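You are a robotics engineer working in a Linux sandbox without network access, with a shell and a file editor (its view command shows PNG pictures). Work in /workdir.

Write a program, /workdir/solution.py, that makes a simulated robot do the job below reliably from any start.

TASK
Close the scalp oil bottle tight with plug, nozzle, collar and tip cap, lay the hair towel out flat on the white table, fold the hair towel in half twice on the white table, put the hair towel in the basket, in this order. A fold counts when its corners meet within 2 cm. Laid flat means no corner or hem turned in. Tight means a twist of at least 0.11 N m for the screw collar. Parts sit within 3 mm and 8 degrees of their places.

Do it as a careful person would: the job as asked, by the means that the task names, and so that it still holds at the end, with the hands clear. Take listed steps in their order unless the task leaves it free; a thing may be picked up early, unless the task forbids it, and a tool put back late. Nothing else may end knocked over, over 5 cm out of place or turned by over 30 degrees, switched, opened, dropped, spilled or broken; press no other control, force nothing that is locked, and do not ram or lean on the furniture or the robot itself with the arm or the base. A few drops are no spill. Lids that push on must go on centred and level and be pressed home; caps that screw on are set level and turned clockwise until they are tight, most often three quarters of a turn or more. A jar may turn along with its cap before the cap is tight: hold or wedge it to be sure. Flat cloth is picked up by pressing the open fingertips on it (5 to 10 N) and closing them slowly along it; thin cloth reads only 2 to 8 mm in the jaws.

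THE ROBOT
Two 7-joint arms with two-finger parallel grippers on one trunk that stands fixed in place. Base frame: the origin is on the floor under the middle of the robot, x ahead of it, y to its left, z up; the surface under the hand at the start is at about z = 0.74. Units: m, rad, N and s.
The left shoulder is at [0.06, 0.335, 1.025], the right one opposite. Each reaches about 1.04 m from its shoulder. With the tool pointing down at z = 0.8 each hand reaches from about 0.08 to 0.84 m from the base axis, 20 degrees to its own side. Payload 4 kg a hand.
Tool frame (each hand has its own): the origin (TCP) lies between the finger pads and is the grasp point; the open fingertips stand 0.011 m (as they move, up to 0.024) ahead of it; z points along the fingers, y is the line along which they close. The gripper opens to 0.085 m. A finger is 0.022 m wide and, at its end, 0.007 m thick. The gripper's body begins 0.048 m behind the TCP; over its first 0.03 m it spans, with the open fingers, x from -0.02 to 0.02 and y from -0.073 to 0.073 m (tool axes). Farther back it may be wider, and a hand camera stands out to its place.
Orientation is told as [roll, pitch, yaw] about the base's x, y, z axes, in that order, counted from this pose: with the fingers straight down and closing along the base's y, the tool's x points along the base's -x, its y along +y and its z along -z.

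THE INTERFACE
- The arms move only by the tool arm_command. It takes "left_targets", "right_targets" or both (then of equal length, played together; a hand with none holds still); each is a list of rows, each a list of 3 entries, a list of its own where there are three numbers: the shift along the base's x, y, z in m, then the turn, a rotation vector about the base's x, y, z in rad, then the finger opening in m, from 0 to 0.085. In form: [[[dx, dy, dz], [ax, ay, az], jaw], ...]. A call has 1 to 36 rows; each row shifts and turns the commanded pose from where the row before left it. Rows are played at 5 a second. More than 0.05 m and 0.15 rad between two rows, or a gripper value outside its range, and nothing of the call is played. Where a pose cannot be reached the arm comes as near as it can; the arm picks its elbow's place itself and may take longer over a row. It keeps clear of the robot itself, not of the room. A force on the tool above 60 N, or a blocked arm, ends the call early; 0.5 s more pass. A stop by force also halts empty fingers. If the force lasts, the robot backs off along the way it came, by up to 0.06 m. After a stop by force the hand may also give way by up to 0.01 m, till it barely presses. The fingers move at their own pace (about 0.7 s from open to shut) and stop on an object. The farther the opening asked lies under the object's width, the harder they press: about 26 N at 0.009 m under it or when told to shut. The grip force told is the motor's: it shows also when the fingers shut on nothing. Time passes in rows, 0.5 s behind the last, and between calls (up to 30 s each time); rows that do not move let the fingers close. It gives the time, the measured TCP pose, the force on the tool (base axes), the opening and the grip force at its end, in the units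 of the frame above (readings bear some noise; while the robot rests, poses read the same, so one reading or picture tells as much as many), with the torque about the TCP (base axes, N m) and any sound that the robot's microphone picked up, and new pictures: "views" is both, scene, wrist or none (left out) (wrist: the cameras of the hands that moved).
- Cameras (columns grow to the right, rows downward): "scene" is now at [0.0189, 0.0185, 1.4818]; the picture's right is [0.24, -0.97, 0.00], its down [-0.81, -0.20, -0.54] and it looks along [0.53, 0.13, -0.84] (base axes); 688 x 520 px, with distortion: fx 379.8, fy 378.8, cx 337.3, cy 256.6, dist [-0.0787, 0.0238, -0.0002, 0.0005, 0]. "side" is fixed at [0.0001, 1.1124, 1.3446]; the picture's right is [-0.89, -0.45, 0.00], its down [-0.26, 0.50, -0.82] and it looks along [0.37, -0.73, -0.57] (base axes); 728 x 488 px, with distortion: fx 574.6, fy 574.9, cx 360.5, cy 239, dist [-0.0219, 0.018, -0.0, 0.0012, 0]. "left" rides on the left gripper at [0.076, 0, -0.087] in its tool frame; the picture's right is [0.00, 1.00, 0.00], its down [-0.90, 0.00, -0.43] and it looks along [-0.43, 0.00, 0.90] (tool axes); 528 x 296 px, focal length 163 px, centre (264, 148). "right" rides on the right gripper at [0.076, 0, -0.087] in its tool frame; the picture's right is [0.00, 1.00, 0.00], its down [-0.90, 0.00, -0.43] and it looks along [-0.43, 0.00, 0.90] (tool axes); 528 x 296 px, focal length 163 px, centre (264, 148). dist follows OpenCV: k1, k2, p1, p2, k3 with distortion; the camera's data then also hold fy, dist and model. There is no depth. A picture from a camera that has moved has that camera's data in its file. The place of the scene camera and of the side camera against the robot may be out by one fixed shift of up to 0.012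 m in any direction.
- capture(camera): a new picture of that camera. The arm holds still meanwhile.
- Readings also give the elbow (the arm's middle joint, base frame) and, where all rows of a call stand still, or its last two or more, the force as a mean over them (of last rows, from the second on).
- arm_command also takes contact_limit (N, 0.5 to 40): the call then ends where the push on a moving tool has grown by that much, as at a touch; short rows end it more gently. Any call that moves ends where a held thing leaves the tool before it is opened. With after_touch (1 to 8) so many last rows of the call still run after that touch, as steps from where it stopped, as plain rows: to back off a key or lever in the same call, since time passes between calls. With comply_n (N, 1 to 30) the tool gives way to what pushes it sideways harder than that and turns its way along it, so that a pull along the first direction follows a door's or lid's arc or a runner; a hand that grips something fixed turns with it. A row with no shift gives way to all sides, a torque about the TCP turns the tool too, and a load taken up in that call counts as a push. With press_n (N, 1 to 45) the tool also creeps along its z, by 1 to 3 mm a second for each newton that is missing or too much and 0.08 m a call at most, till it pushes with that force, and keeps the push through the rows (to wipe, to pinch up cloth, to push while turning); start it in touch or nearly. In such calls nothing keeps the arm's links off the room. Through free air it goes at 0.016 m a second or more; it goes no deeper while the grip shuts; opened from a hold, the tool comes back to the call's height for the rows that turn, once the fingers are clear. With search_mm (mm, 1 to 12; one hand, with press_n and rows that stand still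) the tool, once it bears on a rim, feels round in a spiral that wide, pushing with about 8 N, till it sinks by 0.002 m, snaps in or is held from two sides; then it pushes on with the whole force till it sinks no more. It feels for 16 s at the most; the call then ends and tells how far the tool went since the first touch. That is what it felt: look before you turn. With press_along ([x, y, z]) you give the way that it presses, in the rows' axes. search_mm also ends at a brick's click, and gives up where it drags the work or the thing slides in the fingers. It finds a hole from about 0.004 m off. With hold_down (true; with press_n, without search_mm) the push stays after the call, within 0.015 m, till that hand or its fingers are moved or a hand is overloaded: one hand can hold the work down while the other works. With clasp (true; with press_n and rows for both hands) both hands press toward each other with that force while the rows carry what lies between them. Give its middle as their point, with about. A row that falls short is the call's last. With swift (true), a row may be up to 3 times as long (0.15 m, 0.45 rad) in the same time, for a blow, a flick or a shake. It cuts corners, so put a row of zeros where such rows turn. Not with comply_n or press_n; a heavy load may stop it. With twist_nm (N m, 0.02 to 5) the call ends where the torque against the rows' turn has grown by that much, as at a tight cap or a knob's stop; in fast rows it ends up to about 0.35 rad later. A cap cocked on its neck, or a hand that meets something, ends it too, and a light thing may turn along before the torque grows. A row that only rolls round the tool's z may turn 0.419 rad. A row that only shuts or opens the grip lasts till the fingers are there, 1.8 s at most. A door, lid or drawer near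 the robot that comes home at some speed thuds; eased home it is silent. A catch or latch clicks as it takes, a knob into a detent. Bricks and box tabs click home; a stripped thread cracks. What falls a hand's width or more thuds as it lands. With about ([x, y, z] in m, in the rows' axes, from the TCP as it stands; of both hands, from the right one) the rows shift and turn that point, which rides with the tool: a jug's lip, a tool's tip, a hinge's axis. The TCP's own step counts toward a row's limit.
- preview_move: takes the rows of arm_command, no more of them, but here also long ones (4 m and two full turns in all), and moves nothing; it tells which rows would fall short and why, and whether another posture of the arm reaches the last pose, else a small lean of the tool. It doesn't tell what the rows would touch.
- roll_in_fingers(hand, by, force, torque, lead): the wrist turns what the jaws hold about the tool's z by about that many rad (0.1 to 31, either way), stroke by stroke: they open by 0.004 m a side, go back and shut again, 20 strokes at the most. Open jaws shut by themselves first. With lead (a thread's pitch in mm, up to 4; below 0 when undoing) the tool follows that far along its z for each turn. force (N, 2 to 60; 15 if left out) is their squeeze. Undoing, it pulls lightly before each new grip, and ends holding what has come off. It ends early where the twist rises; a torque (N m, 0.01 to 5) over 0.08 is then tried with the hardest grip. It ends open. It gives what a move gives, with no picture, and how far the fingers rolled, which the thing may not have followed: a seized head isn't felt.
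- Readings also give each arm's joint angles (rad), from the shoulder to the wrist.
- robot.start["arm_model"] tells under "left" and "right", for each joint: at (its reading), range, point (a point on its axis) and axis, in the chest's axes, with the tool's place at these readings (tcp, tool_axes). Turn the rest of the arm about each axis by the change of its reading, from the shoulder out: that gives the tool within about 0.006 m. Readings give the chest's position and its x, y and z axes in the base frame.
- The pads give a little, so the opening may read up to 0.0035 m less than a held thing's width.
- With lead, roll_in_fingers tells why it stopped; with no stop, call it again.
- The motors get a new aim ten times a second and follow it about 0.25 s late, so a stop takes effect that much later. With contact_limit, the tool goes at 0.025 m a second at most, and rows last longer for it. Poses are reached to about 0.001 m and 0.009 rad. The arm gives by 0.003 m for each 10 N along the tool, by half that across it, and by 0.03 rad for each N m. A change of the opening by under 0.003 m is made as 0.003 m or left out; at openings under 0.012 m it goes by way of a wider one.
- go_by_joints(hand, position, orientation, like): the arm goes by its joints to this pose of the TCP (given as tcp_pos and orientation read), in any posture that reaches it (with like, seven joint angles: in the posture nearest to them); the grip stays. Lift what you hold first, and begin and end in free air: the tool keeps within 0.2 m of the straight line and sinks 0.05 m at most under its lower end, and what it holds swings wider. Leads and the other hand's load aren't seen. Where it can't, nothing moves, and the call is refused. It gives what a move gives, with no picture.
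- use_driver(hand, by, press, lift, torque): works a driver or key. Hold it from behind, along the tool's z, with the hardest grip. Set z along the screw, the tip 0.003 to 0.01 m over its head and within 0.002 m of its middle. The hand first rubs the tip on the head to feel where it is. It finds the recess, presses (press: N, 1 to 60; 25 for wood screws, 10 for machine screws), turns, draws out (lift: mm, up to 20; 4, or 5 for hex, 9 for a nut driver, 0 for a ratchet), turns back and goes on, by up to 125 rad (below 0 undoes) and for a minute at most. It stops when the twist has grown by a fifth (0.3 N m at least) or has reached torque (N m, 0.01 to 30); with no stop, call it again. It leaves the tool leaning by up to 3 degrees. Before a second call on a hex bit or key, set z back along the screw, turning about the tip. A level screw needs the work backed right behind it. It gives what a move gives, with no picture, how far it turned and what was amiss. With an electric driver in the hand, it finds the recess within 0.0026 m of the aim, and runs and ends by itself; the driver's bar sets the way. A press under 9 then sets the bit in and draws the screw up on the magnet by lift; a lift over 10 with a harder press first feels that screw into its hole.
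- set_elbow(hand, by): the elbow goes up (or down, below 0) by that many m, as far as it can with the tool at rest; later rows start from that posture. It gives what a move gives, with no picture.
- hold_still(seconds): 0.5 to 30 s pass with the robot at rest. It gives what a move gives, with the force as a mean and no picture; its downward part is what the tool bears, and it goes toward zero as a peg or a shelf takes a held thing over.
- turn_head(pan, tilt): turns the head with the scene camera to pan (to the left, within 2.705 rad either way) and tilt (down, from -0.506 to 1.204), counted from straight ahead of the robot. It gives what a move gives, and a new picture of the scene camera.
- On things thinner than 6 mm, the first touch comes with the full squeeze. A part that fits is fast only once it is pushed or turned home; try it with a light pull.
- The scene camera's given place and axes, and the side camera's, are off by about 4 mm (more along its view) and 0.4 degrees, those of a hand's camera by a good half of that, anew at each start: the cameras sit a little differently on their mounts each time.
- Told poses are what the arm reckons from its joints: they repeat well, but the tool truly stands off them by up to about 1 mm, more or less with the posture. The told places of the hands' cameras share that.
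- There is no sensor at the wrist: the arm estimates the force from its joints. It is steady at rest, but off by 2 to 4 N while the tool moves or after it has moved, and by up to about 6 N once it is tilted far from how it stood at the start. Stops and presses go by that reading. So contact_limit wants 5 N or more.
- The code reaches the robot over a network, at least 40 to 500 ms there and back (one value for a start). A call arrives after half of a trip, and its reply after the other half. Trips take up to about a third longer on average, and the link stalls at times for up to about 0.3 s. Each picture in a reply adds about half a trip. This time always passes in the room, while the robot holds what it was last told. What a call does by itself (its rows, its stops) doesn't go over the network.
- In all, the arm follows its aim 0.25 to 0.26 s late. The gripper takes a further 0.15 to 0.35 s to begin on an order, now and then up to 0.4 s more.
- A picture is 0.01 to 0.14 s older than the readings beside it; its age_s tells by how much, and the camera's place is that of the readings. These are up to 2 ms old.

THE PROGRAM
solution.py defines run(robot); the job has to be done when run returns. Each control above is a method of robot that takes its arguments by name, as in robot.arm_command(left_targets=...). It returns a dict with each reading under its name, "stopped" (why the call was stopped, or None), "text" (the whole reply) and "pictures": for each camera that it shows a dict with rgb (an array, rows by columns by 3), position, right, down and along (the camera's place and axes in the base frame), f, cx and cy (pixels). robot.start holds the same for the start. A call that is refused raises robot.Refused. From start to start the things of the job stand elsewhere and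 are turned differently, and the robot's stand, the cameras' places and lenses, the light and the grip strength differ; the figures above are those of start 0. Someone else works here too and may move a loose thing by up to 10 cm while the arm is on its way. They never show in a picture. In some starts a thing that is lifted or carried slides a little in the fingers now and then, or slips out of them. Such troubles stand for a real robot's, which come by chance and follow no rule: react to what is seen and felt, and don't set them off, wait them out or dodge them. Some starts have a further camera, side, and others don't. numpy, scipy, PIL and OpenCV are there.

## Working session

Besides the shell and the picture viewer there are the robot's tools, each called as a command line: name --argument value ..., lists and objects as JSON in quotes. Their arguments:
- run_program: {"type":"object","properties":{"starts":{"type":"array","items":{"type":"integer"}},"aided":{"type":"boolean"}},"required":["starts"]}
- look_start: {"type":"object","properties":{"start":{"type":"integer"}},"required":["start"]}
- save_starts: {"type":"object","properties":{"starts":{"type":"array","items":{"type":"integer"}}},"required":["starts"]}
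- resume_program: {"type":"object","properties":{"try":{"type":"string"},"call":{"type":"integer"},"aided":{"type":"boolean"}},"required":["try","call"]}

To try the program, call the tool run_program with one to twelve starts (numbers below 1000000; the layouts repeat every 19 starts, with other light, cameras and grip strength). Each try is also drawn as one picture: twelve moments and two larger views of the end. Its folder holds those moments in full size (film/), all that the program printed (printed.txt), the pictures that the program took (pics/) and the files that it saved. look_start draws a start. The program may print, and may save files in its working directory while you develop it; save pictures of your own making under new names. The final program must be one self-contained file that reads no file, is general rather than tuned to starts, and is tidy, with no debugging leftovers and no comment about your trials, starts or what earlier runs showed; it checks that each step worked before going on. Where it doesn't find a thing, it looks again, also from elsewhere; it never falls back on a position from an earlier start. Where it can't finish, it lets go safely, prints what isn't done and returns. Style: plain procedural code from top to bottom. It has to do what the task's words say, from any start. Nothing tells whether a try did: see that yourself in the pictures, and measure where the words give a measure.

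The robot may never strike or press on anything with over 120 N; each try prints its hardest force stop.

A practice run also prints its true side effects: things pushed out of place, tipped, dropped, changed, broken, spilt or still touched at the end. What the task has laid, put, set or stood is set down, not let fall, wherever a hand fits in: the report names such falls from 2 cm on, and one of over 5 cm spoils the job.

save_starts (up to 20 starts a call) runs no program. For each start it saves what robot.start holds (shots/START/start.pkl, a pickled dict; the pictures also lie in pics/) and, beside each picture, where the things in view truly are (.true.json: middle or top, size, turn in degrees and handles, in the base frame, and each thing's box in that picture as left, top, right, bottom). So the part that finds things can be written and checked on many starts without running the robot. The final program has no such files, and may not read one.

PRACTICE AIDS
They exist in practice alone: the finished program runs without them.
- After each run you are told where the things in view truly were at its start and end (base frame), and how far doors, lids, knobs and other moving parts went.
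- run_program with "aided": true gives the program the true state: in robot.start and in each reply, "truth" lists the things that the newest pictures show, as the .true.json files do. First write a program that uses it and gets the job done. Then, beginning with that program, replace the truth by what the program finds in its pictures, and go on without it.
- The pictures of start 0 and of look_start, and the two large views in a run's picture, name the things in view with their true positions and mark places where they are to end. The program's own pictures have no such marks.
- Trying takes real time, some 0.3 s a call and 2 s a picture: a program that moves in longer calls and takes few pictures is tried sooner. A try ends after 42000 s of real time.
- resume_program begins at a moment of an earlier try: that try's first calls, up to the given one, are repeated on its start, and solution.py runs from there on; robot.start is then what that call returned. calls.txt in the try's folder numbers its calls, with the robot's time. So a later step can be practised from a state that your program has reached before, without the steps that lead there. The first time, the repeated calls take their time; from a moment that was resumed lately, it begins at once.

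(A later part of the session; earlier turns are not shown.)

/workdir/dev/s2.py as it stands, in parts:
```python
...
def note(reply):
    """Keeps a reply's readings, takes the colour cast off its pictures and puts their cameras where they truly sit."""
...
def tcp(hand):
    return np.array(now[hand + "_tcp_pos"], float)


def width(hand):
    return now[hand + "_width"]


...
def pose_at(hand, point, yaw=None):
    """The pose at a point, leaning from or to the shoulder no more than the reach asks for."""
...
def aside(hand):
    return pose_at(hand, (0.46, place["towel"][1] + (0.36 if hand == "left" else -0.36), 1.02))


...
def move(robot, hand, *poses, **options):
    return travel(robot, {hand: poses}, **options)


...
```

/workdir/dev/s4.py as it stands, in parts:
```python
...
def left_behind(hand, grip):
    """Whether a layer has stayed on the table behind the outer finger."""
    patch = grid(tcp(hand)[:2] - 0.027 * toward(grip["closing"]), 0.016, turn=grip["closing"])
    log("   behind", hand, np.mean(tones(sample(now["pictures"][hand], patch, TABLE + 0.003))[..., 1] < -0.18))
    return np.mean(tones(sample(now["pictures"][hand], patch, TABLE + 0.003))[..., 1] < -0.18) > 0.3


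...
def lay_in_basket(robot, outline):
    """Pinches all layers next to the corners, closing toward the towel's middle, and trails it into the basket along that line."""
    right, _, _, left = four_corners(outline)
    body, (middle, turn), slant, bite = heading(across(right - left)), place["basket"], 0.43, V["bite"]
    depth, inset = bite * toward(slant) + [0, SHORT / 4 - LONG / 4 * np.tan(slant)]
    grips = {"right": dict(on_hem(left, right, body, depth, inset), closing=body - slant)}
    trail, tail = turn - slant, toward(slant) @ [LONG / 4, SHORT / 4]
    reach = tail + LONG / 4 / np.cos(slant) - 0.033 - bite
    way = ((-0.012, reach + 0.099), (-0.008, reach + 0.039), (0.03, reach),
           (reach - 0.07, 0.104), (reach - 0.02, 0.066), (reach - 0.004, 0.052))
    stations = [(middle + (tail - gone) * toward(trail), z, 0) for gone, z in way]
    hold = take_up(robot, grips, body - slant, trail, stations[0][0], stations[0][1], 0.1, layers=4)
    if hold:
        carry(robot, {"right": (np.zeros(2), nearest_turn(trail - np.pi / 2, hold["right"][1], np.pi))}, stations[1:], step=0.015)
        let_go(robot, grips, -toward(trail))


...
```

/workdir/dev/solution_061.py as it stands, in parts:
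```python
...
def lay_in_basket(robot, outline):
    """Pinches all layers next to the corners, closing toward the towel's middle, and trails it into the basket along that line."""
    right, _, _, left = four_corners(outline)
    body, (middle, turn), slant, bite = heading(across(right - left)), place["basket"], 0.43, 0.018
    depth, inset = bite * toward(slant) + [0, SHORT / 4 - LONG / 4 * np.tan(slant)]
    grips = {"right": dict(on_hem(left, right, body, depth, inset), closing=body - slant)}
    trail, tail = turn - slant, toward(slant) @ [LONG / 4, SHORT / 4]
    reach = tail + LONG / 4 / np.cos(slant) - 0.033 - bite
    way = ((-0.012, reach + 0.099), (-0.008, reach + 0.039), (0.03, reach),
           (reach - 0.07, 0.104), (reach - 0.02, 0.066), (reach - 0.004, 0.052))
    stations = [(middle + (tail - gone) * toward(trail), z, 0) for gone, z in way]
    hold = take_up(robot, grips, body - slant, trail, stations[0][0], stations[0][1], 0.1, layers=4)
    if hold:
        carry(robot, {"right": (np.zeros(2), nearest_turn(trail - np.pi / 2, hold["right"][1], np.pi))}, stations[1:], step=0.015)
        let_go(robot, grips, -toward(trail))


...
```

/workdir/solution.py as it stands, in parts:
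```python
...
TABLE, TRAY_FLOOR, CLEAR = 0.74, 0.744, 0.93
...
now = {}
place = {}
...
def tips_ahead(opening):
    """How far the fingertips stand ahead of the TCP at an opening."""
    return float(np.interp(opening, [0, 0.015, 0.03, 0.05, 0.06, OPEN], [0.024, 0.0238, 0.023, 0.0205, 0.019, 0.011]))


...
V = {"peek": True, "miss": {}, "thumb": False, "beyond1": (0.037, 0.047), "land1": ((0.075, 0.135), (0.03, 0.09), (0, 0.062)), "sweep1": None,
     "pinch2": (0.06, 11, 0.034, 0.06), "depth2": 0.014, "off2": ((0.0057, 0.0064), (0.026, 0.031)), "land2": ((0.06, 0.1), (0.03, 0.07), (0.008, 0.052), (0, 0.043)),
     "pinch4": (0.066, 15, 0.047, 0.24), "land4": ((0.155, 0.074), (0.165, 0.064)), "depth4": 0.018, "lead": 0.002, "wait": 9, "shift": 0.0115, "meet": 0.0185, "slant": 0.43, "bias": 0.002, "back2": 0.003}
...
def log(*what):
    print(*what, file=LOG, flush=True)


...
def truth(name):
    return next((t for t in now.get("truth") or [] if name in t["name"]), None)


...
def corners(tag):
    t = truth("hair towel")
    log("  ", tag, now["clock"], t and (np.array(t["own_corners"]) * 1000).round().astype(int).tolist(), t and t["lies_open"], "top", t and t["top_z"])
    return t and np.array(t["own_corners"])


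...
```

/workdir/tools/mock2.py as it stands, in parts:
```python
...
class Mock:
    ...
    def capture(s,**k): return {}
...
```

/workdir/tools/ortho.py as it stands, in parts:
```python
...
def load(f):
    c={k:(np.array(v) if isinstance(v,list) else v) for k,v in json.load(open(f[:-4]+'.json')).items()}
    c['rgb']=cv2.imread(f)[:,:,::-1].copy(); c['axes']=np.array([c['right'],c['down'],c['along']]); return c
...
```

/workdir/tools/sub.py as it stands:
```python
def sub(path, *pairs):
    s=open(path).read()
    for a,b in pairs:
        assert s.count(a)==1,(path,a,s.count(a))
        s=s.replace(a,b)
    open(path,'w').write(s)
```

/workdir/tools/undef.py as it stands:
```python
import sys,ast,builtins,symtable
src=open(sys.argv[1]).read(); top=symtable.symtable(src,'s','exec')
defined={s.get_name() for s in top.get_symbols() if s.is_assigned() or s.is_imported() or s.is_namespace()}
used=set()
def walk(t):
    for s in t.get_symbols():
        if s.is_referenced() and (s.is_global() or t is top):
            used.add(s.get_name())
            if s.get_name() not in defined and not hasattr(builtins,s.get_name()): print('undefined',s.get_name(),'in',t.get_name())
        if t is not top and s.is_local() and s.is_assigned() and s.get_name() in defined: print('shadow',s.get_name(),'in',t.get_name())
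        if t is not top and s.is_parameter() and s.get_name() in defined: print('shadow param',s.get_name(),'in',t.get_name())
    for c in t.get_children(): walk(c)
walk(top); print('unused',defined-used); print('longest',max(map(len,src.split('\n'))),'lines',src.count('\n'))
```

```bash
cd /workdir && cat dev/s3.py && cat tools/mk.sh && cat dev/dbg2.py | head -80
```

```text
# The bottle

def tips_ahead(opening):
    """How far the fingertips stand ahead of the TCP at an opening."""
    return float(np.interp(opening, [0, 0.015, 0.03, 0.05, 0.06, OPEN], [0.024, 0.0238, 0.023, 0.0205, 0.019, 0.011]))


def grip_height(name):
    """The height of the TCP over the foot of a held thing."""
    return ROUND[name]["tips"] + tips_ahead(ROUND[name]["width"])


def has(hand, name):
    return holds(hand) and abs(width(hand) - ROUND[name]["width"]) < 0.0045


def release(robot, name):
    play(robot, {"left": still(ROUND[name]["width"] + 0.016)})
    move(robot, "left", raised("left"), step=0.03)


def pick(robot, name):
    """Grips a thing from above with the left hand and lifts it a little.

    On the closed bottle the fingers stay wider than the nozzle, so that they can't drag it over if the collar slips out."""
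    for _ in range(3):
        yaw = locate(robot, name)
        if yaw is None:
            break
        xy, z = place[name], foot_at(place[name]) + grip_height(name)
        jaw = ROUND[name]["width"] + 0.018
        move(robot, "left", upright(xy, tcp("left")[2], yaw), upright(xy, z + 0.008, yaw), step=0.025, jaw=jaw)
        if not now["stopped"]:
            move(robot, "left", upright(xy, z, yaw))
            play(robot, {"left": still(0.023 if name == "closed bottle" else 0)})
            show("gripped " + name, "left")
        if has("left", name):
            move(robot, "left", upright(xy, z + 0.006, yaw), step=0.003)
            if has("left", name):
                return True
        release(robot, name)
    return False


def set_down(robot, name, xy):
    """Lowers the held thing till it stands, and lets it go."""
    z, yaw = foot_at(xy) + grip_height(name), pose_of("left")[3]
    move(robot, "left", upright(xy, z + 0.004, yaw), step=0.01)
    move(robot, "left", upright(xy, z - 0.002, yaw), step=0.003, contact_limit=6)
    release(robot, name)
    place[name] = xy


def carry_bottle(robot, name, goal):
    """Carries the bottle to a place, round the parts and the towel, just over the table and with a step over the tray's rim."""
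    others = [place[part] for part in PARTS if place[part] is not None] + list(place["heap"][::10])
    for _ in range(4):
        if not pick(robot, name):
            break
        start, yaw = place[name], pose_of("left")[3]

        def way(via):
            return np.vstack([np.linspace(a, b, 2 + int(np.linalg.norm(b - a) / 0.014))[1:] for a, b in ((start, via), (via, goal))])

        ways = map(way, grid((start + goal) / 2, 0.2, 0.02).reshape(-1, 2))
        best = max(ways, key=lambda points: min(least_gap(points, others), 0.055) - 0.0007 * len(points))
        feet = [np.interp(abs(outside("tray", xy)), [0.033, 0.048], [TABLE + 0.018, foot_at(xy) + 0.006]) for xy in best]
        move(robot, "left", *[upright(xy, foot + grip_height(name), yaw) for xy, foot in zip(best, feet)])
        peek(robot, "carried", name)
        if has("left", name) and not now["stopped"]:
            set_down(robot, name, goal)
            where(robot, "left", goal)
            return True
        release(robot, name)
        place[name] = tcp("left")[:2]
    return False


def holding_poses():
    """The right hand's pose round the bottle, nearly level, and the pose from which it gets there."""
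    way, lean = toward(place["yaw"]), np.radians(85)
    hold = np.array([*(place["bottle"] - 0.006 * way), TABLE + 0.048, place["yaw"] + np.pi, lean * way[1], -lean * way[0]])
    return hold, shifted(hold, *(-0.09 * way))


def hold_bottle(robot):
    """Grips the bottle's body from the side with the right hand."""
    for _ in range(3):
        if locate(robot, "bottle") is None:
            break
        back = holding_poses()[1]
        by_joints(robot, "right", shifted(back, dz=0.12), LEVEL_ARM)
        move(robot, "right", shifted(back, dz=0.12), back, jaw=OPEN)
        seen = place["bottle"]
        if locate(robot, "bottle") is not None and np.linalg.norm(place["bottle"] - seen) < 0.01:
            move(robot, "right", holding_poses()[0], step=0.02)
            play(robot, {"right": still(0)})
            show("holding", "right")
            if has("right", "bottle"):
                return True
            play(robot, {"right": still(OPEN)})
        move(robot, "right", back, shifted(back, dz=0.12))
    return False


def top_is(robot, name):
    """Whether the held bottle shows this part on top; notes where its axis stands."""
    thing = ROUND[name]
    foot, (z, radius) = TABLE + thing["seat"], thing["disc"]
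    picture = look_down(robot, place["bottle"], foot + thing["ring"][0], place["yaw"])
    middle, share = round_middle(picture, thing, foot, place["bottle"])
    circle = middle + 0.8 * radius * toward(np.arange(24) * np.pi / 12).T
    coloured = within(tones(sample(picture, circle, foot + z)), thing["tones"]).mean()
    measured("top " + name, middle, share, coloured)
    if share > 0.3:
        place["bottle"] = middle
    return share > 0.3 and coloured > 0.4


def set_on_bottle(robot, name):
    """Lowers the held part onto the bottle, and feels for its seat where it doesn't sink in by itself.

    A part that has slid in the fingers leaves the hand standing a little higher."""
    lead_in = {"plug": 0.0075, "nozzle": 0.003, "collar": 0.0095, "cap": 0.0075}[name]
    home, neck, yaw = TABLE + ROUND[name]["seat"] + grip_height(name), place["bottle"], place["yaw"]
    over = home + (0.06 if name == "collar" else 0.018)
    move(robot, "left", raised("left"), upright(neck, max(CLEAR, over), yaw), upright(neck, over + 0.005, yaw), step=0.035)
    peek(robot, "brought", name)
    if not has("left", name):
        return False
    move(robot, "left", upright(neck, over, yaw))
    move(robot, "left", upright(neck, home - 0.002, yaw), step=0.004, contact_limit=6)
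    show("touch %.1f" % (1000 * (tcp("left")[2] - home)), "left")
    play(robot, {"left": still(0, 3)}, press_n=9)
    show("light %.1f" % (1000 * (tcp("left")[2] - home)), "left")
    if tcp("left")[2] > home + lead_in:
        play(robot, {"left": still(0, 4)}, press_n=12, search_mm=4)
        show("search %.1f" % (1000 * (tcp("left")[2] - home)), "left")
    return has("left", name) and tcp("left")[2] < home + lead_in + 0.006


def press_home(robot, name):
    """Presses the held plug or cap till it snaps, if need be with the shut fingertips on its top."""
    snapped = "snap" in play(robot, {"left": still(0, 8)}, press_n=26)["text"]
    show("pressed %.1f" % (1000 * (tcp("left")[2] - TABLE - ROUND[name]["seat"] - grip_height(name))), "left")
    release(robot, name)
    if snapped:
        return True
    top = upright(place["bottle"], TABLE + ROUND[name]["seat"] + ROUND[name]["height"] + tips_ahead(0), place["yaw"])
    play(robot, {"left": still(0)})
    move(robot, "left", shifted(top, dz=0.012), step=0.02)
    move(robot, "left", top, step=0.004, contact_limit=6)
    snapped = "snap" in play(robot, {"left": still(0, 10)}, press_n=45)["text"]
    gap = tcp("left")[2] - top[2]
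    show("thumb %.1f" % (1000 * gap), "left")
    move(robot, "left", raised("left"), step=0.02)
    return snapped or gap < 0.0015


def screw_tight(robot, name):
    """Turns the collar clockwise till it stands the twist asked for."""
    for _ in range(4):
        tight = "rose to the torque" in note(robot.roll_in_fingers(hand="left", by=14.0, force=15, torque=0.2, lead=3))["text"]
        show("rolled %.1f" % (1000 * (tcp("left")[2] - TABLE - ROUND[name]["seat"] - grip_height(name))), "left")
        if tight:
            break
    release(robot, name)
    return tight


def fit(robot, name):
    """Takes a part from where it stands, puts it on the held bottle and makes it fast."""
    for _ in range(3):
        if not pick(robot, name):
            break
        if set_on_bottle(robot, name):
            fast = {"plug": press_home, "collar": screw_tight, "cap": press_home}.get(name)
            if fast is None:
                release(robot, name)
            if (fast is None or fast(robot, name)) and top_is(robot, name):
                place[name] = None
                return True
            break
        if holds("left"):
            move(robot, "left", raised("left"), upright(place[name], CLEAR, clear_yaw(name)), step=0.035)
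            set_down(robot, name, place[name])
        else:
            place[name] = None
        top_is(robot, ("bottle", *PARTS)[PARTS.index(name)])
    return False


def close_bottle(robot):
    """Closes the bottle where both hands reach it, between the towel and the tray, and stands it back in its place."""
    if not search(robot, ("bottle", *PARTS)):
        print("The bottle or one of its parts is not to be seen.")
        return False
    home = place["bottle"]
    spot = np.array([place["edge"] + 0.07, place["towel"][1] + 0.203])
    place["yaw"] = heading(spot - SHOULDER["right"][:2]) - 2 * np.pi
    if not (carry_bottle(robot, "bottle", spot) and hold_bottle(robot)):
        return False
    top_is(robot, "bottle")
    closed = all(fit(robot, name) for name in PARTS)
    back = holding_poses()[1]
    play(robot, {"right": still(OPEN)})
    move(robot, "right", back, shifted(back, dz=0.12))
    by_joints(robot, "right", aside("right"))
    place["closed bottle"], place["yaw"] = place["bottle"], heading(home - spot) - np.pi
    return closed and carry_bottle(robot, "closed bottle", home)
cd /workdir && cat dev/s1.py dev/s2.py dev/s3.py dev/s4.py dev/s5.py dev/dbg2.py dev/ids.py "$@" > solution.py && python3 -m py_compile solution.py


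import time
T0 = time.time()
V = {"peek": True, "miss": {}, "thumb": False, "beyond1": (0.037, 0.047), "land1": ((0.075, 0.135), (0.03, 0.09), (0, 0.062)), "sweep1": None,
     "pinch2": (0.06, 11, 0.034, 0.06), "depth2": 0.014, "off2": ((0.0057, 0.0064), (0.026, 0.031)), "land2": ((0.06, 0.1), (0.03, 0.07), (0.008, 0.052), (0, 0.043)),
     "pinch4": (0.066, 15, 0.047, 0.24), "land4": ((0.155, 0.074), (0.165, 0.064)), "depth4": 0.018, "lead": 0.002, "wait": 9, "shift": 0.0115, "meet": 0.0185, "slant": 0.43, "bias": 0.002, "back2": 0.003}
LOG = open("log.txt", "w")
known = {}
count = [0]


def log(*what):
    print(*what, file=LOG, flush=True)


def brief(reply):
    return [l[:200] for l in reply.get("text", "").split("\n") if l and not any(l.startswith(k) for k in ("clock", "left_", "right_", "chest", "head", "left joints", "right joints"))]


def truth(name):
    return next((t for t in now.get("truth") or [] if name in t["name"]), None)


def watch(reply):
    if reply.get("stopped"):
        log("STOP", reply["clock"], reply["stopped"], *brief(reply))
    elif any("heard" in l for l in brief(reply)):
        log("SOUND", reply["clock"], *brief(reply))
    if not reply.get("pictures"):
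        now["truth"] = None
    if time.time() - T0 > V.get("cap", 1e9):
        V["cap"] = 1e9
        raise TimeoutError("dev cap")


def shortfall(at, options):
    for hand, goal in at.items():
        miss = pose_of(hand) - goal
        if not now["stopped"] and (np.linalg.norm(miss[:3]) > 0.006 or np.linalg.norm(miss[3:]) > 0.05):
            log("SHORT", now["clock"], hand, goal.round(3).tolist(), miss.round(3).tolist(), now[hand + "_joint angles"], *brief(now))


def show(tag, *hands):
    for hand in hands:
        log(tag, "t", now["clock"], "r", round(time.time() - T0), hand[0], pose_of(hand).round(4).tolist(), "F", now[hand + "_force"], "w", now[hand + "_width"], now[hand + "_finger_force"], *brief(now))


def measured(name, xy, share, coloured=None):
    key = {"bottle": "scalp oil bottle", "closed bottle": "collar", "cap": "tip cap"}.get(name.replace("top ", ""), name.replace("top ", ""))
    t = truth(key)
    log("measured", name, now["clock"], xy.round(4), "share", round(share, 2), coloured, t and ("err", ((xy - t["centre"][:2]) * 1000).round(1).tolist(), "z", t["centre"][2]))


def corners(tag):
    t = truth("hair towel")
    log("  ", tag, now["clock"], t and (np.array(t["own_corners"]) * 1000).round().astype(int).tolist(), t and t["lies_open"], "top", t and t["top_z"])
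    return t and np.array(t["own_corners"])


def carried(hold, options):
    log("carry", now["clock"], [(pose_of(hand).round(3).tolist(), width(hand), now[hand + "_force"]) for hand in hold])
    if options.get("views"):
        corners("carried")


def seen(outline, picture, middle, z):
    count[0] += 1
    steps = np.arange(-0.4, 0.4, CELL)
    xy = np.stack(np.meshgrid(middle[0] - steps, middle[1] - steps, indexing="ij"), -1)
    im = np.nan_to_num(sample(picture, xy, z)).clip(0, 255).astype(np.uint8)[..., ::-1].copy()
    px = lambda p: tuple(int(round(v)) for v in ((middle - p[:2] + 0.4) / CELL)[::-1])
    c = corners("look %d" % count[0])
    if outline is not None:
        for tip in tips_of(outline):
            cv2.circle(im, px(tip["xy"]), 4, (0, 0, 255), 1)
        log("   quad", (four_corners(outline) * 1000).round().astype(int).tolist(), "tips", [(t["xy"].round(3).tolist(), round(float(t["angle"]), 2)) for t in tips_of(outline)], "hems", [(round(h["body"], 1), round(float(h["flaw"]), 3)) for h in straight_hems(outline)])
    if c is not None:
        for p in c:
            cv2.circle(im, px(p), 2, (255, 0, 255), -1)
```

```bash
cd /workdir && cat > /tmp/e.py <<'E'
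exec(open('tools/sub.py').read())
sub('dev/s4.py',('place["basket"], 0.43, V["bite"]','place["basket"], 0.43, 0.018'),('< -0.18) > 0.3','< -0.18) > 0.15'))
sub('dev/s2.py',('''    return pose_at(hand, (0.46, place["towel"][1] + (0.36 if hand == "left" else -0.36), 1.02))''','''    return pose_at(hand, (0.46, place["towel"][1] + (0.48 if hand == "left" else -0.36), 1.02))'''))
E
python3 /tmp/e.py && cat > dev/rq.py <<'E'


_job, _meet, _let_go, _pinch = do_job, corners_meet, let_go, pinch


def close_bottle(robot):
    return True


def layers():
    c = np.array(truth("hair towel")["own_corners"])
    if "order" not in V:
        V["order"] = np.argsort(c[:, 2])
    return c[V["order"]]


def brush(robot, spot, shift, height):
    def at(xy, z):
        return pose_at("left", (*xy, TABLE + z + tips_ahead(0)), -np.pi / 2)

    move(robot, "left", at(spot, 0.06), at(spot, 0.04), jaw=0, step=0.025)
    f0 = np.array(now["left_force"])
    move(robot, "left", at(spot, height), at(spot, height), step=0.008)
    f1, p1 = np.array(now["left_force"]), tcp("left")
    move(robot, "left", at(spot + shift, height), at(spot + shift, height), step=0.003)
    f2, p2 = np.array(now["left_force"]), tcp("left")
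    move(robot, "left", at(spot + shift, 0.045), step=0.008)
    return "F %s %s tip %.1f went %s" % ((f1 - f0).round(1).tolist(), (f2 - f0).round(1).tolist(), 1000 * (p1[2] - TABLE - 0.024), ((p2 - p1) * 1000).round(1).tolist())


def trial(robot, outline, shift, height, inside, tag):
    before = layers()
    said = brush(robot, before[3, :2] + inside, np.array(shift), height)
    _meet(robot, outline)
    after = layers()
    spread = np.linalg.norm(after[:, None, :2] - after[:, :2], axis=2).max()
    log(tag, "h", height, "shift", (np.array(shift) * 1000).round().tolist(), "inside", inside, "moved", ((after - before) * 1000).round().astype(int).tolist(), "spread %.0f" % (1000 * spread), said)


def corners_meet(robot, outline):
    _meet(robot, outline)
    k = V["k"]
    heights = np.roll([0.021, 0.017, 0.013], k % 3)
    inside = [0.022, -0.025] if k % 2 else [0.03, -0.04]
    for height in heights:
        c = layers()
        way = 1 if c[3, 1] - c[0, 1] < 3e-3 else -1
        trial(robot, outline, [0, 0.009 * way], height, inside, "BRUSH")
        trial(robot, outline, [0, -0.009 * way], height, inside, "BRUSH")
        c = layers()
        trial(robot, outline, [-0.007 if c[3, 0] > c[0, 0] else 0.007, 0], height, inside, "BRUSH")
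    for _ in range(2):
        c = layers()
        need = c[0, :2] + [-0.001, 0.001] - c[3, :2]
        if np.linalg.norm(need) > 0.003:
            trial(robot, outline, need, 0.017, inside, "FIX")
    return True


def glance(robot, tag):
    if V.get("late"):
        note(robot.capture(camera="right"))
        corners("%s %s tcp %s w %s" % (tag, V["late"], (tcp("right") * 1000).round().tolist(), width("right")))


def pinch(robot, grips, yaws, layers):
    V["late"] = {1: None, 2: None, 4: "SA"}[layers]
    out = _pinch(robot, grips, yaws, layers)
    glance(robot, "PINCHED")
    return out


def let_go(robot, hands, sweep=None):
    _let_go(robot, hands, sweep)
    glance(robot, "LEFT")


def take_out(robot, outline):
    return False


def do_job(robot):
    V.update(cap=4300, peek=False, k=int(robot.start["pictures"]["left"]["rgb"][:20, :20].sum()) % 6)
    log("START", V["k"])
    try:
        return _job(robot)
    except TimeoutError:
        log("CAP")
        return 0
E
sh tools/mk.sh dev/rq.py && python3 tools/undef.py solution.py; python3 - <<'E'
import json
L=json.load(open('/workdir/tools/layouts.json'))
for k,v in L.items():
    t=v['white table']['top']; print(k,t[:2],[s for s in range(161,200) if s%19==int(k)])
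E
```

```text
shadow seen in misfit
shadow seen in sample
shadow param count in still
shadow count in play
shadow seen in hold_bottle
shadow count in tips_of
shadow corners in has_shape
shadow param layers in pinch
shadow param layers in take_hold
shadow param layers in take_up
shadow param layers in pinch
unused {'run', 'start_id', 'known'}
longest 411 lines 1423
0 [0.665, 0.172] [171, 190]
1 [0.665, 0.072] [172, 191]
2 [0.615, 0.222] [173, 192]
3 [0.665, 0.122] [174, 193]
4 [0.665, 0.222] [175, 194]
5 [0.715, 0.272] [176, 195]
6 [0.665, 0.172] [177, 196]
7 [0.615, 0.172] [178, 197]
8 [0.665, 0.122] [179, 198]
9 [0.665, 0.122] [161, 180, 199]
10 [0.665, 0.222] [162, 181]
11 [0.665, 0.072] [163, 182]
12 [0.665, 0.122] [164, 183]
13 [0.665, 0.222] [165, 184]
14 [0.765, 0.222] [166, 185]
Traceback (most recent call last):
  File "<stdin>", line 4, in <module>
KeyError: 'white table'
```

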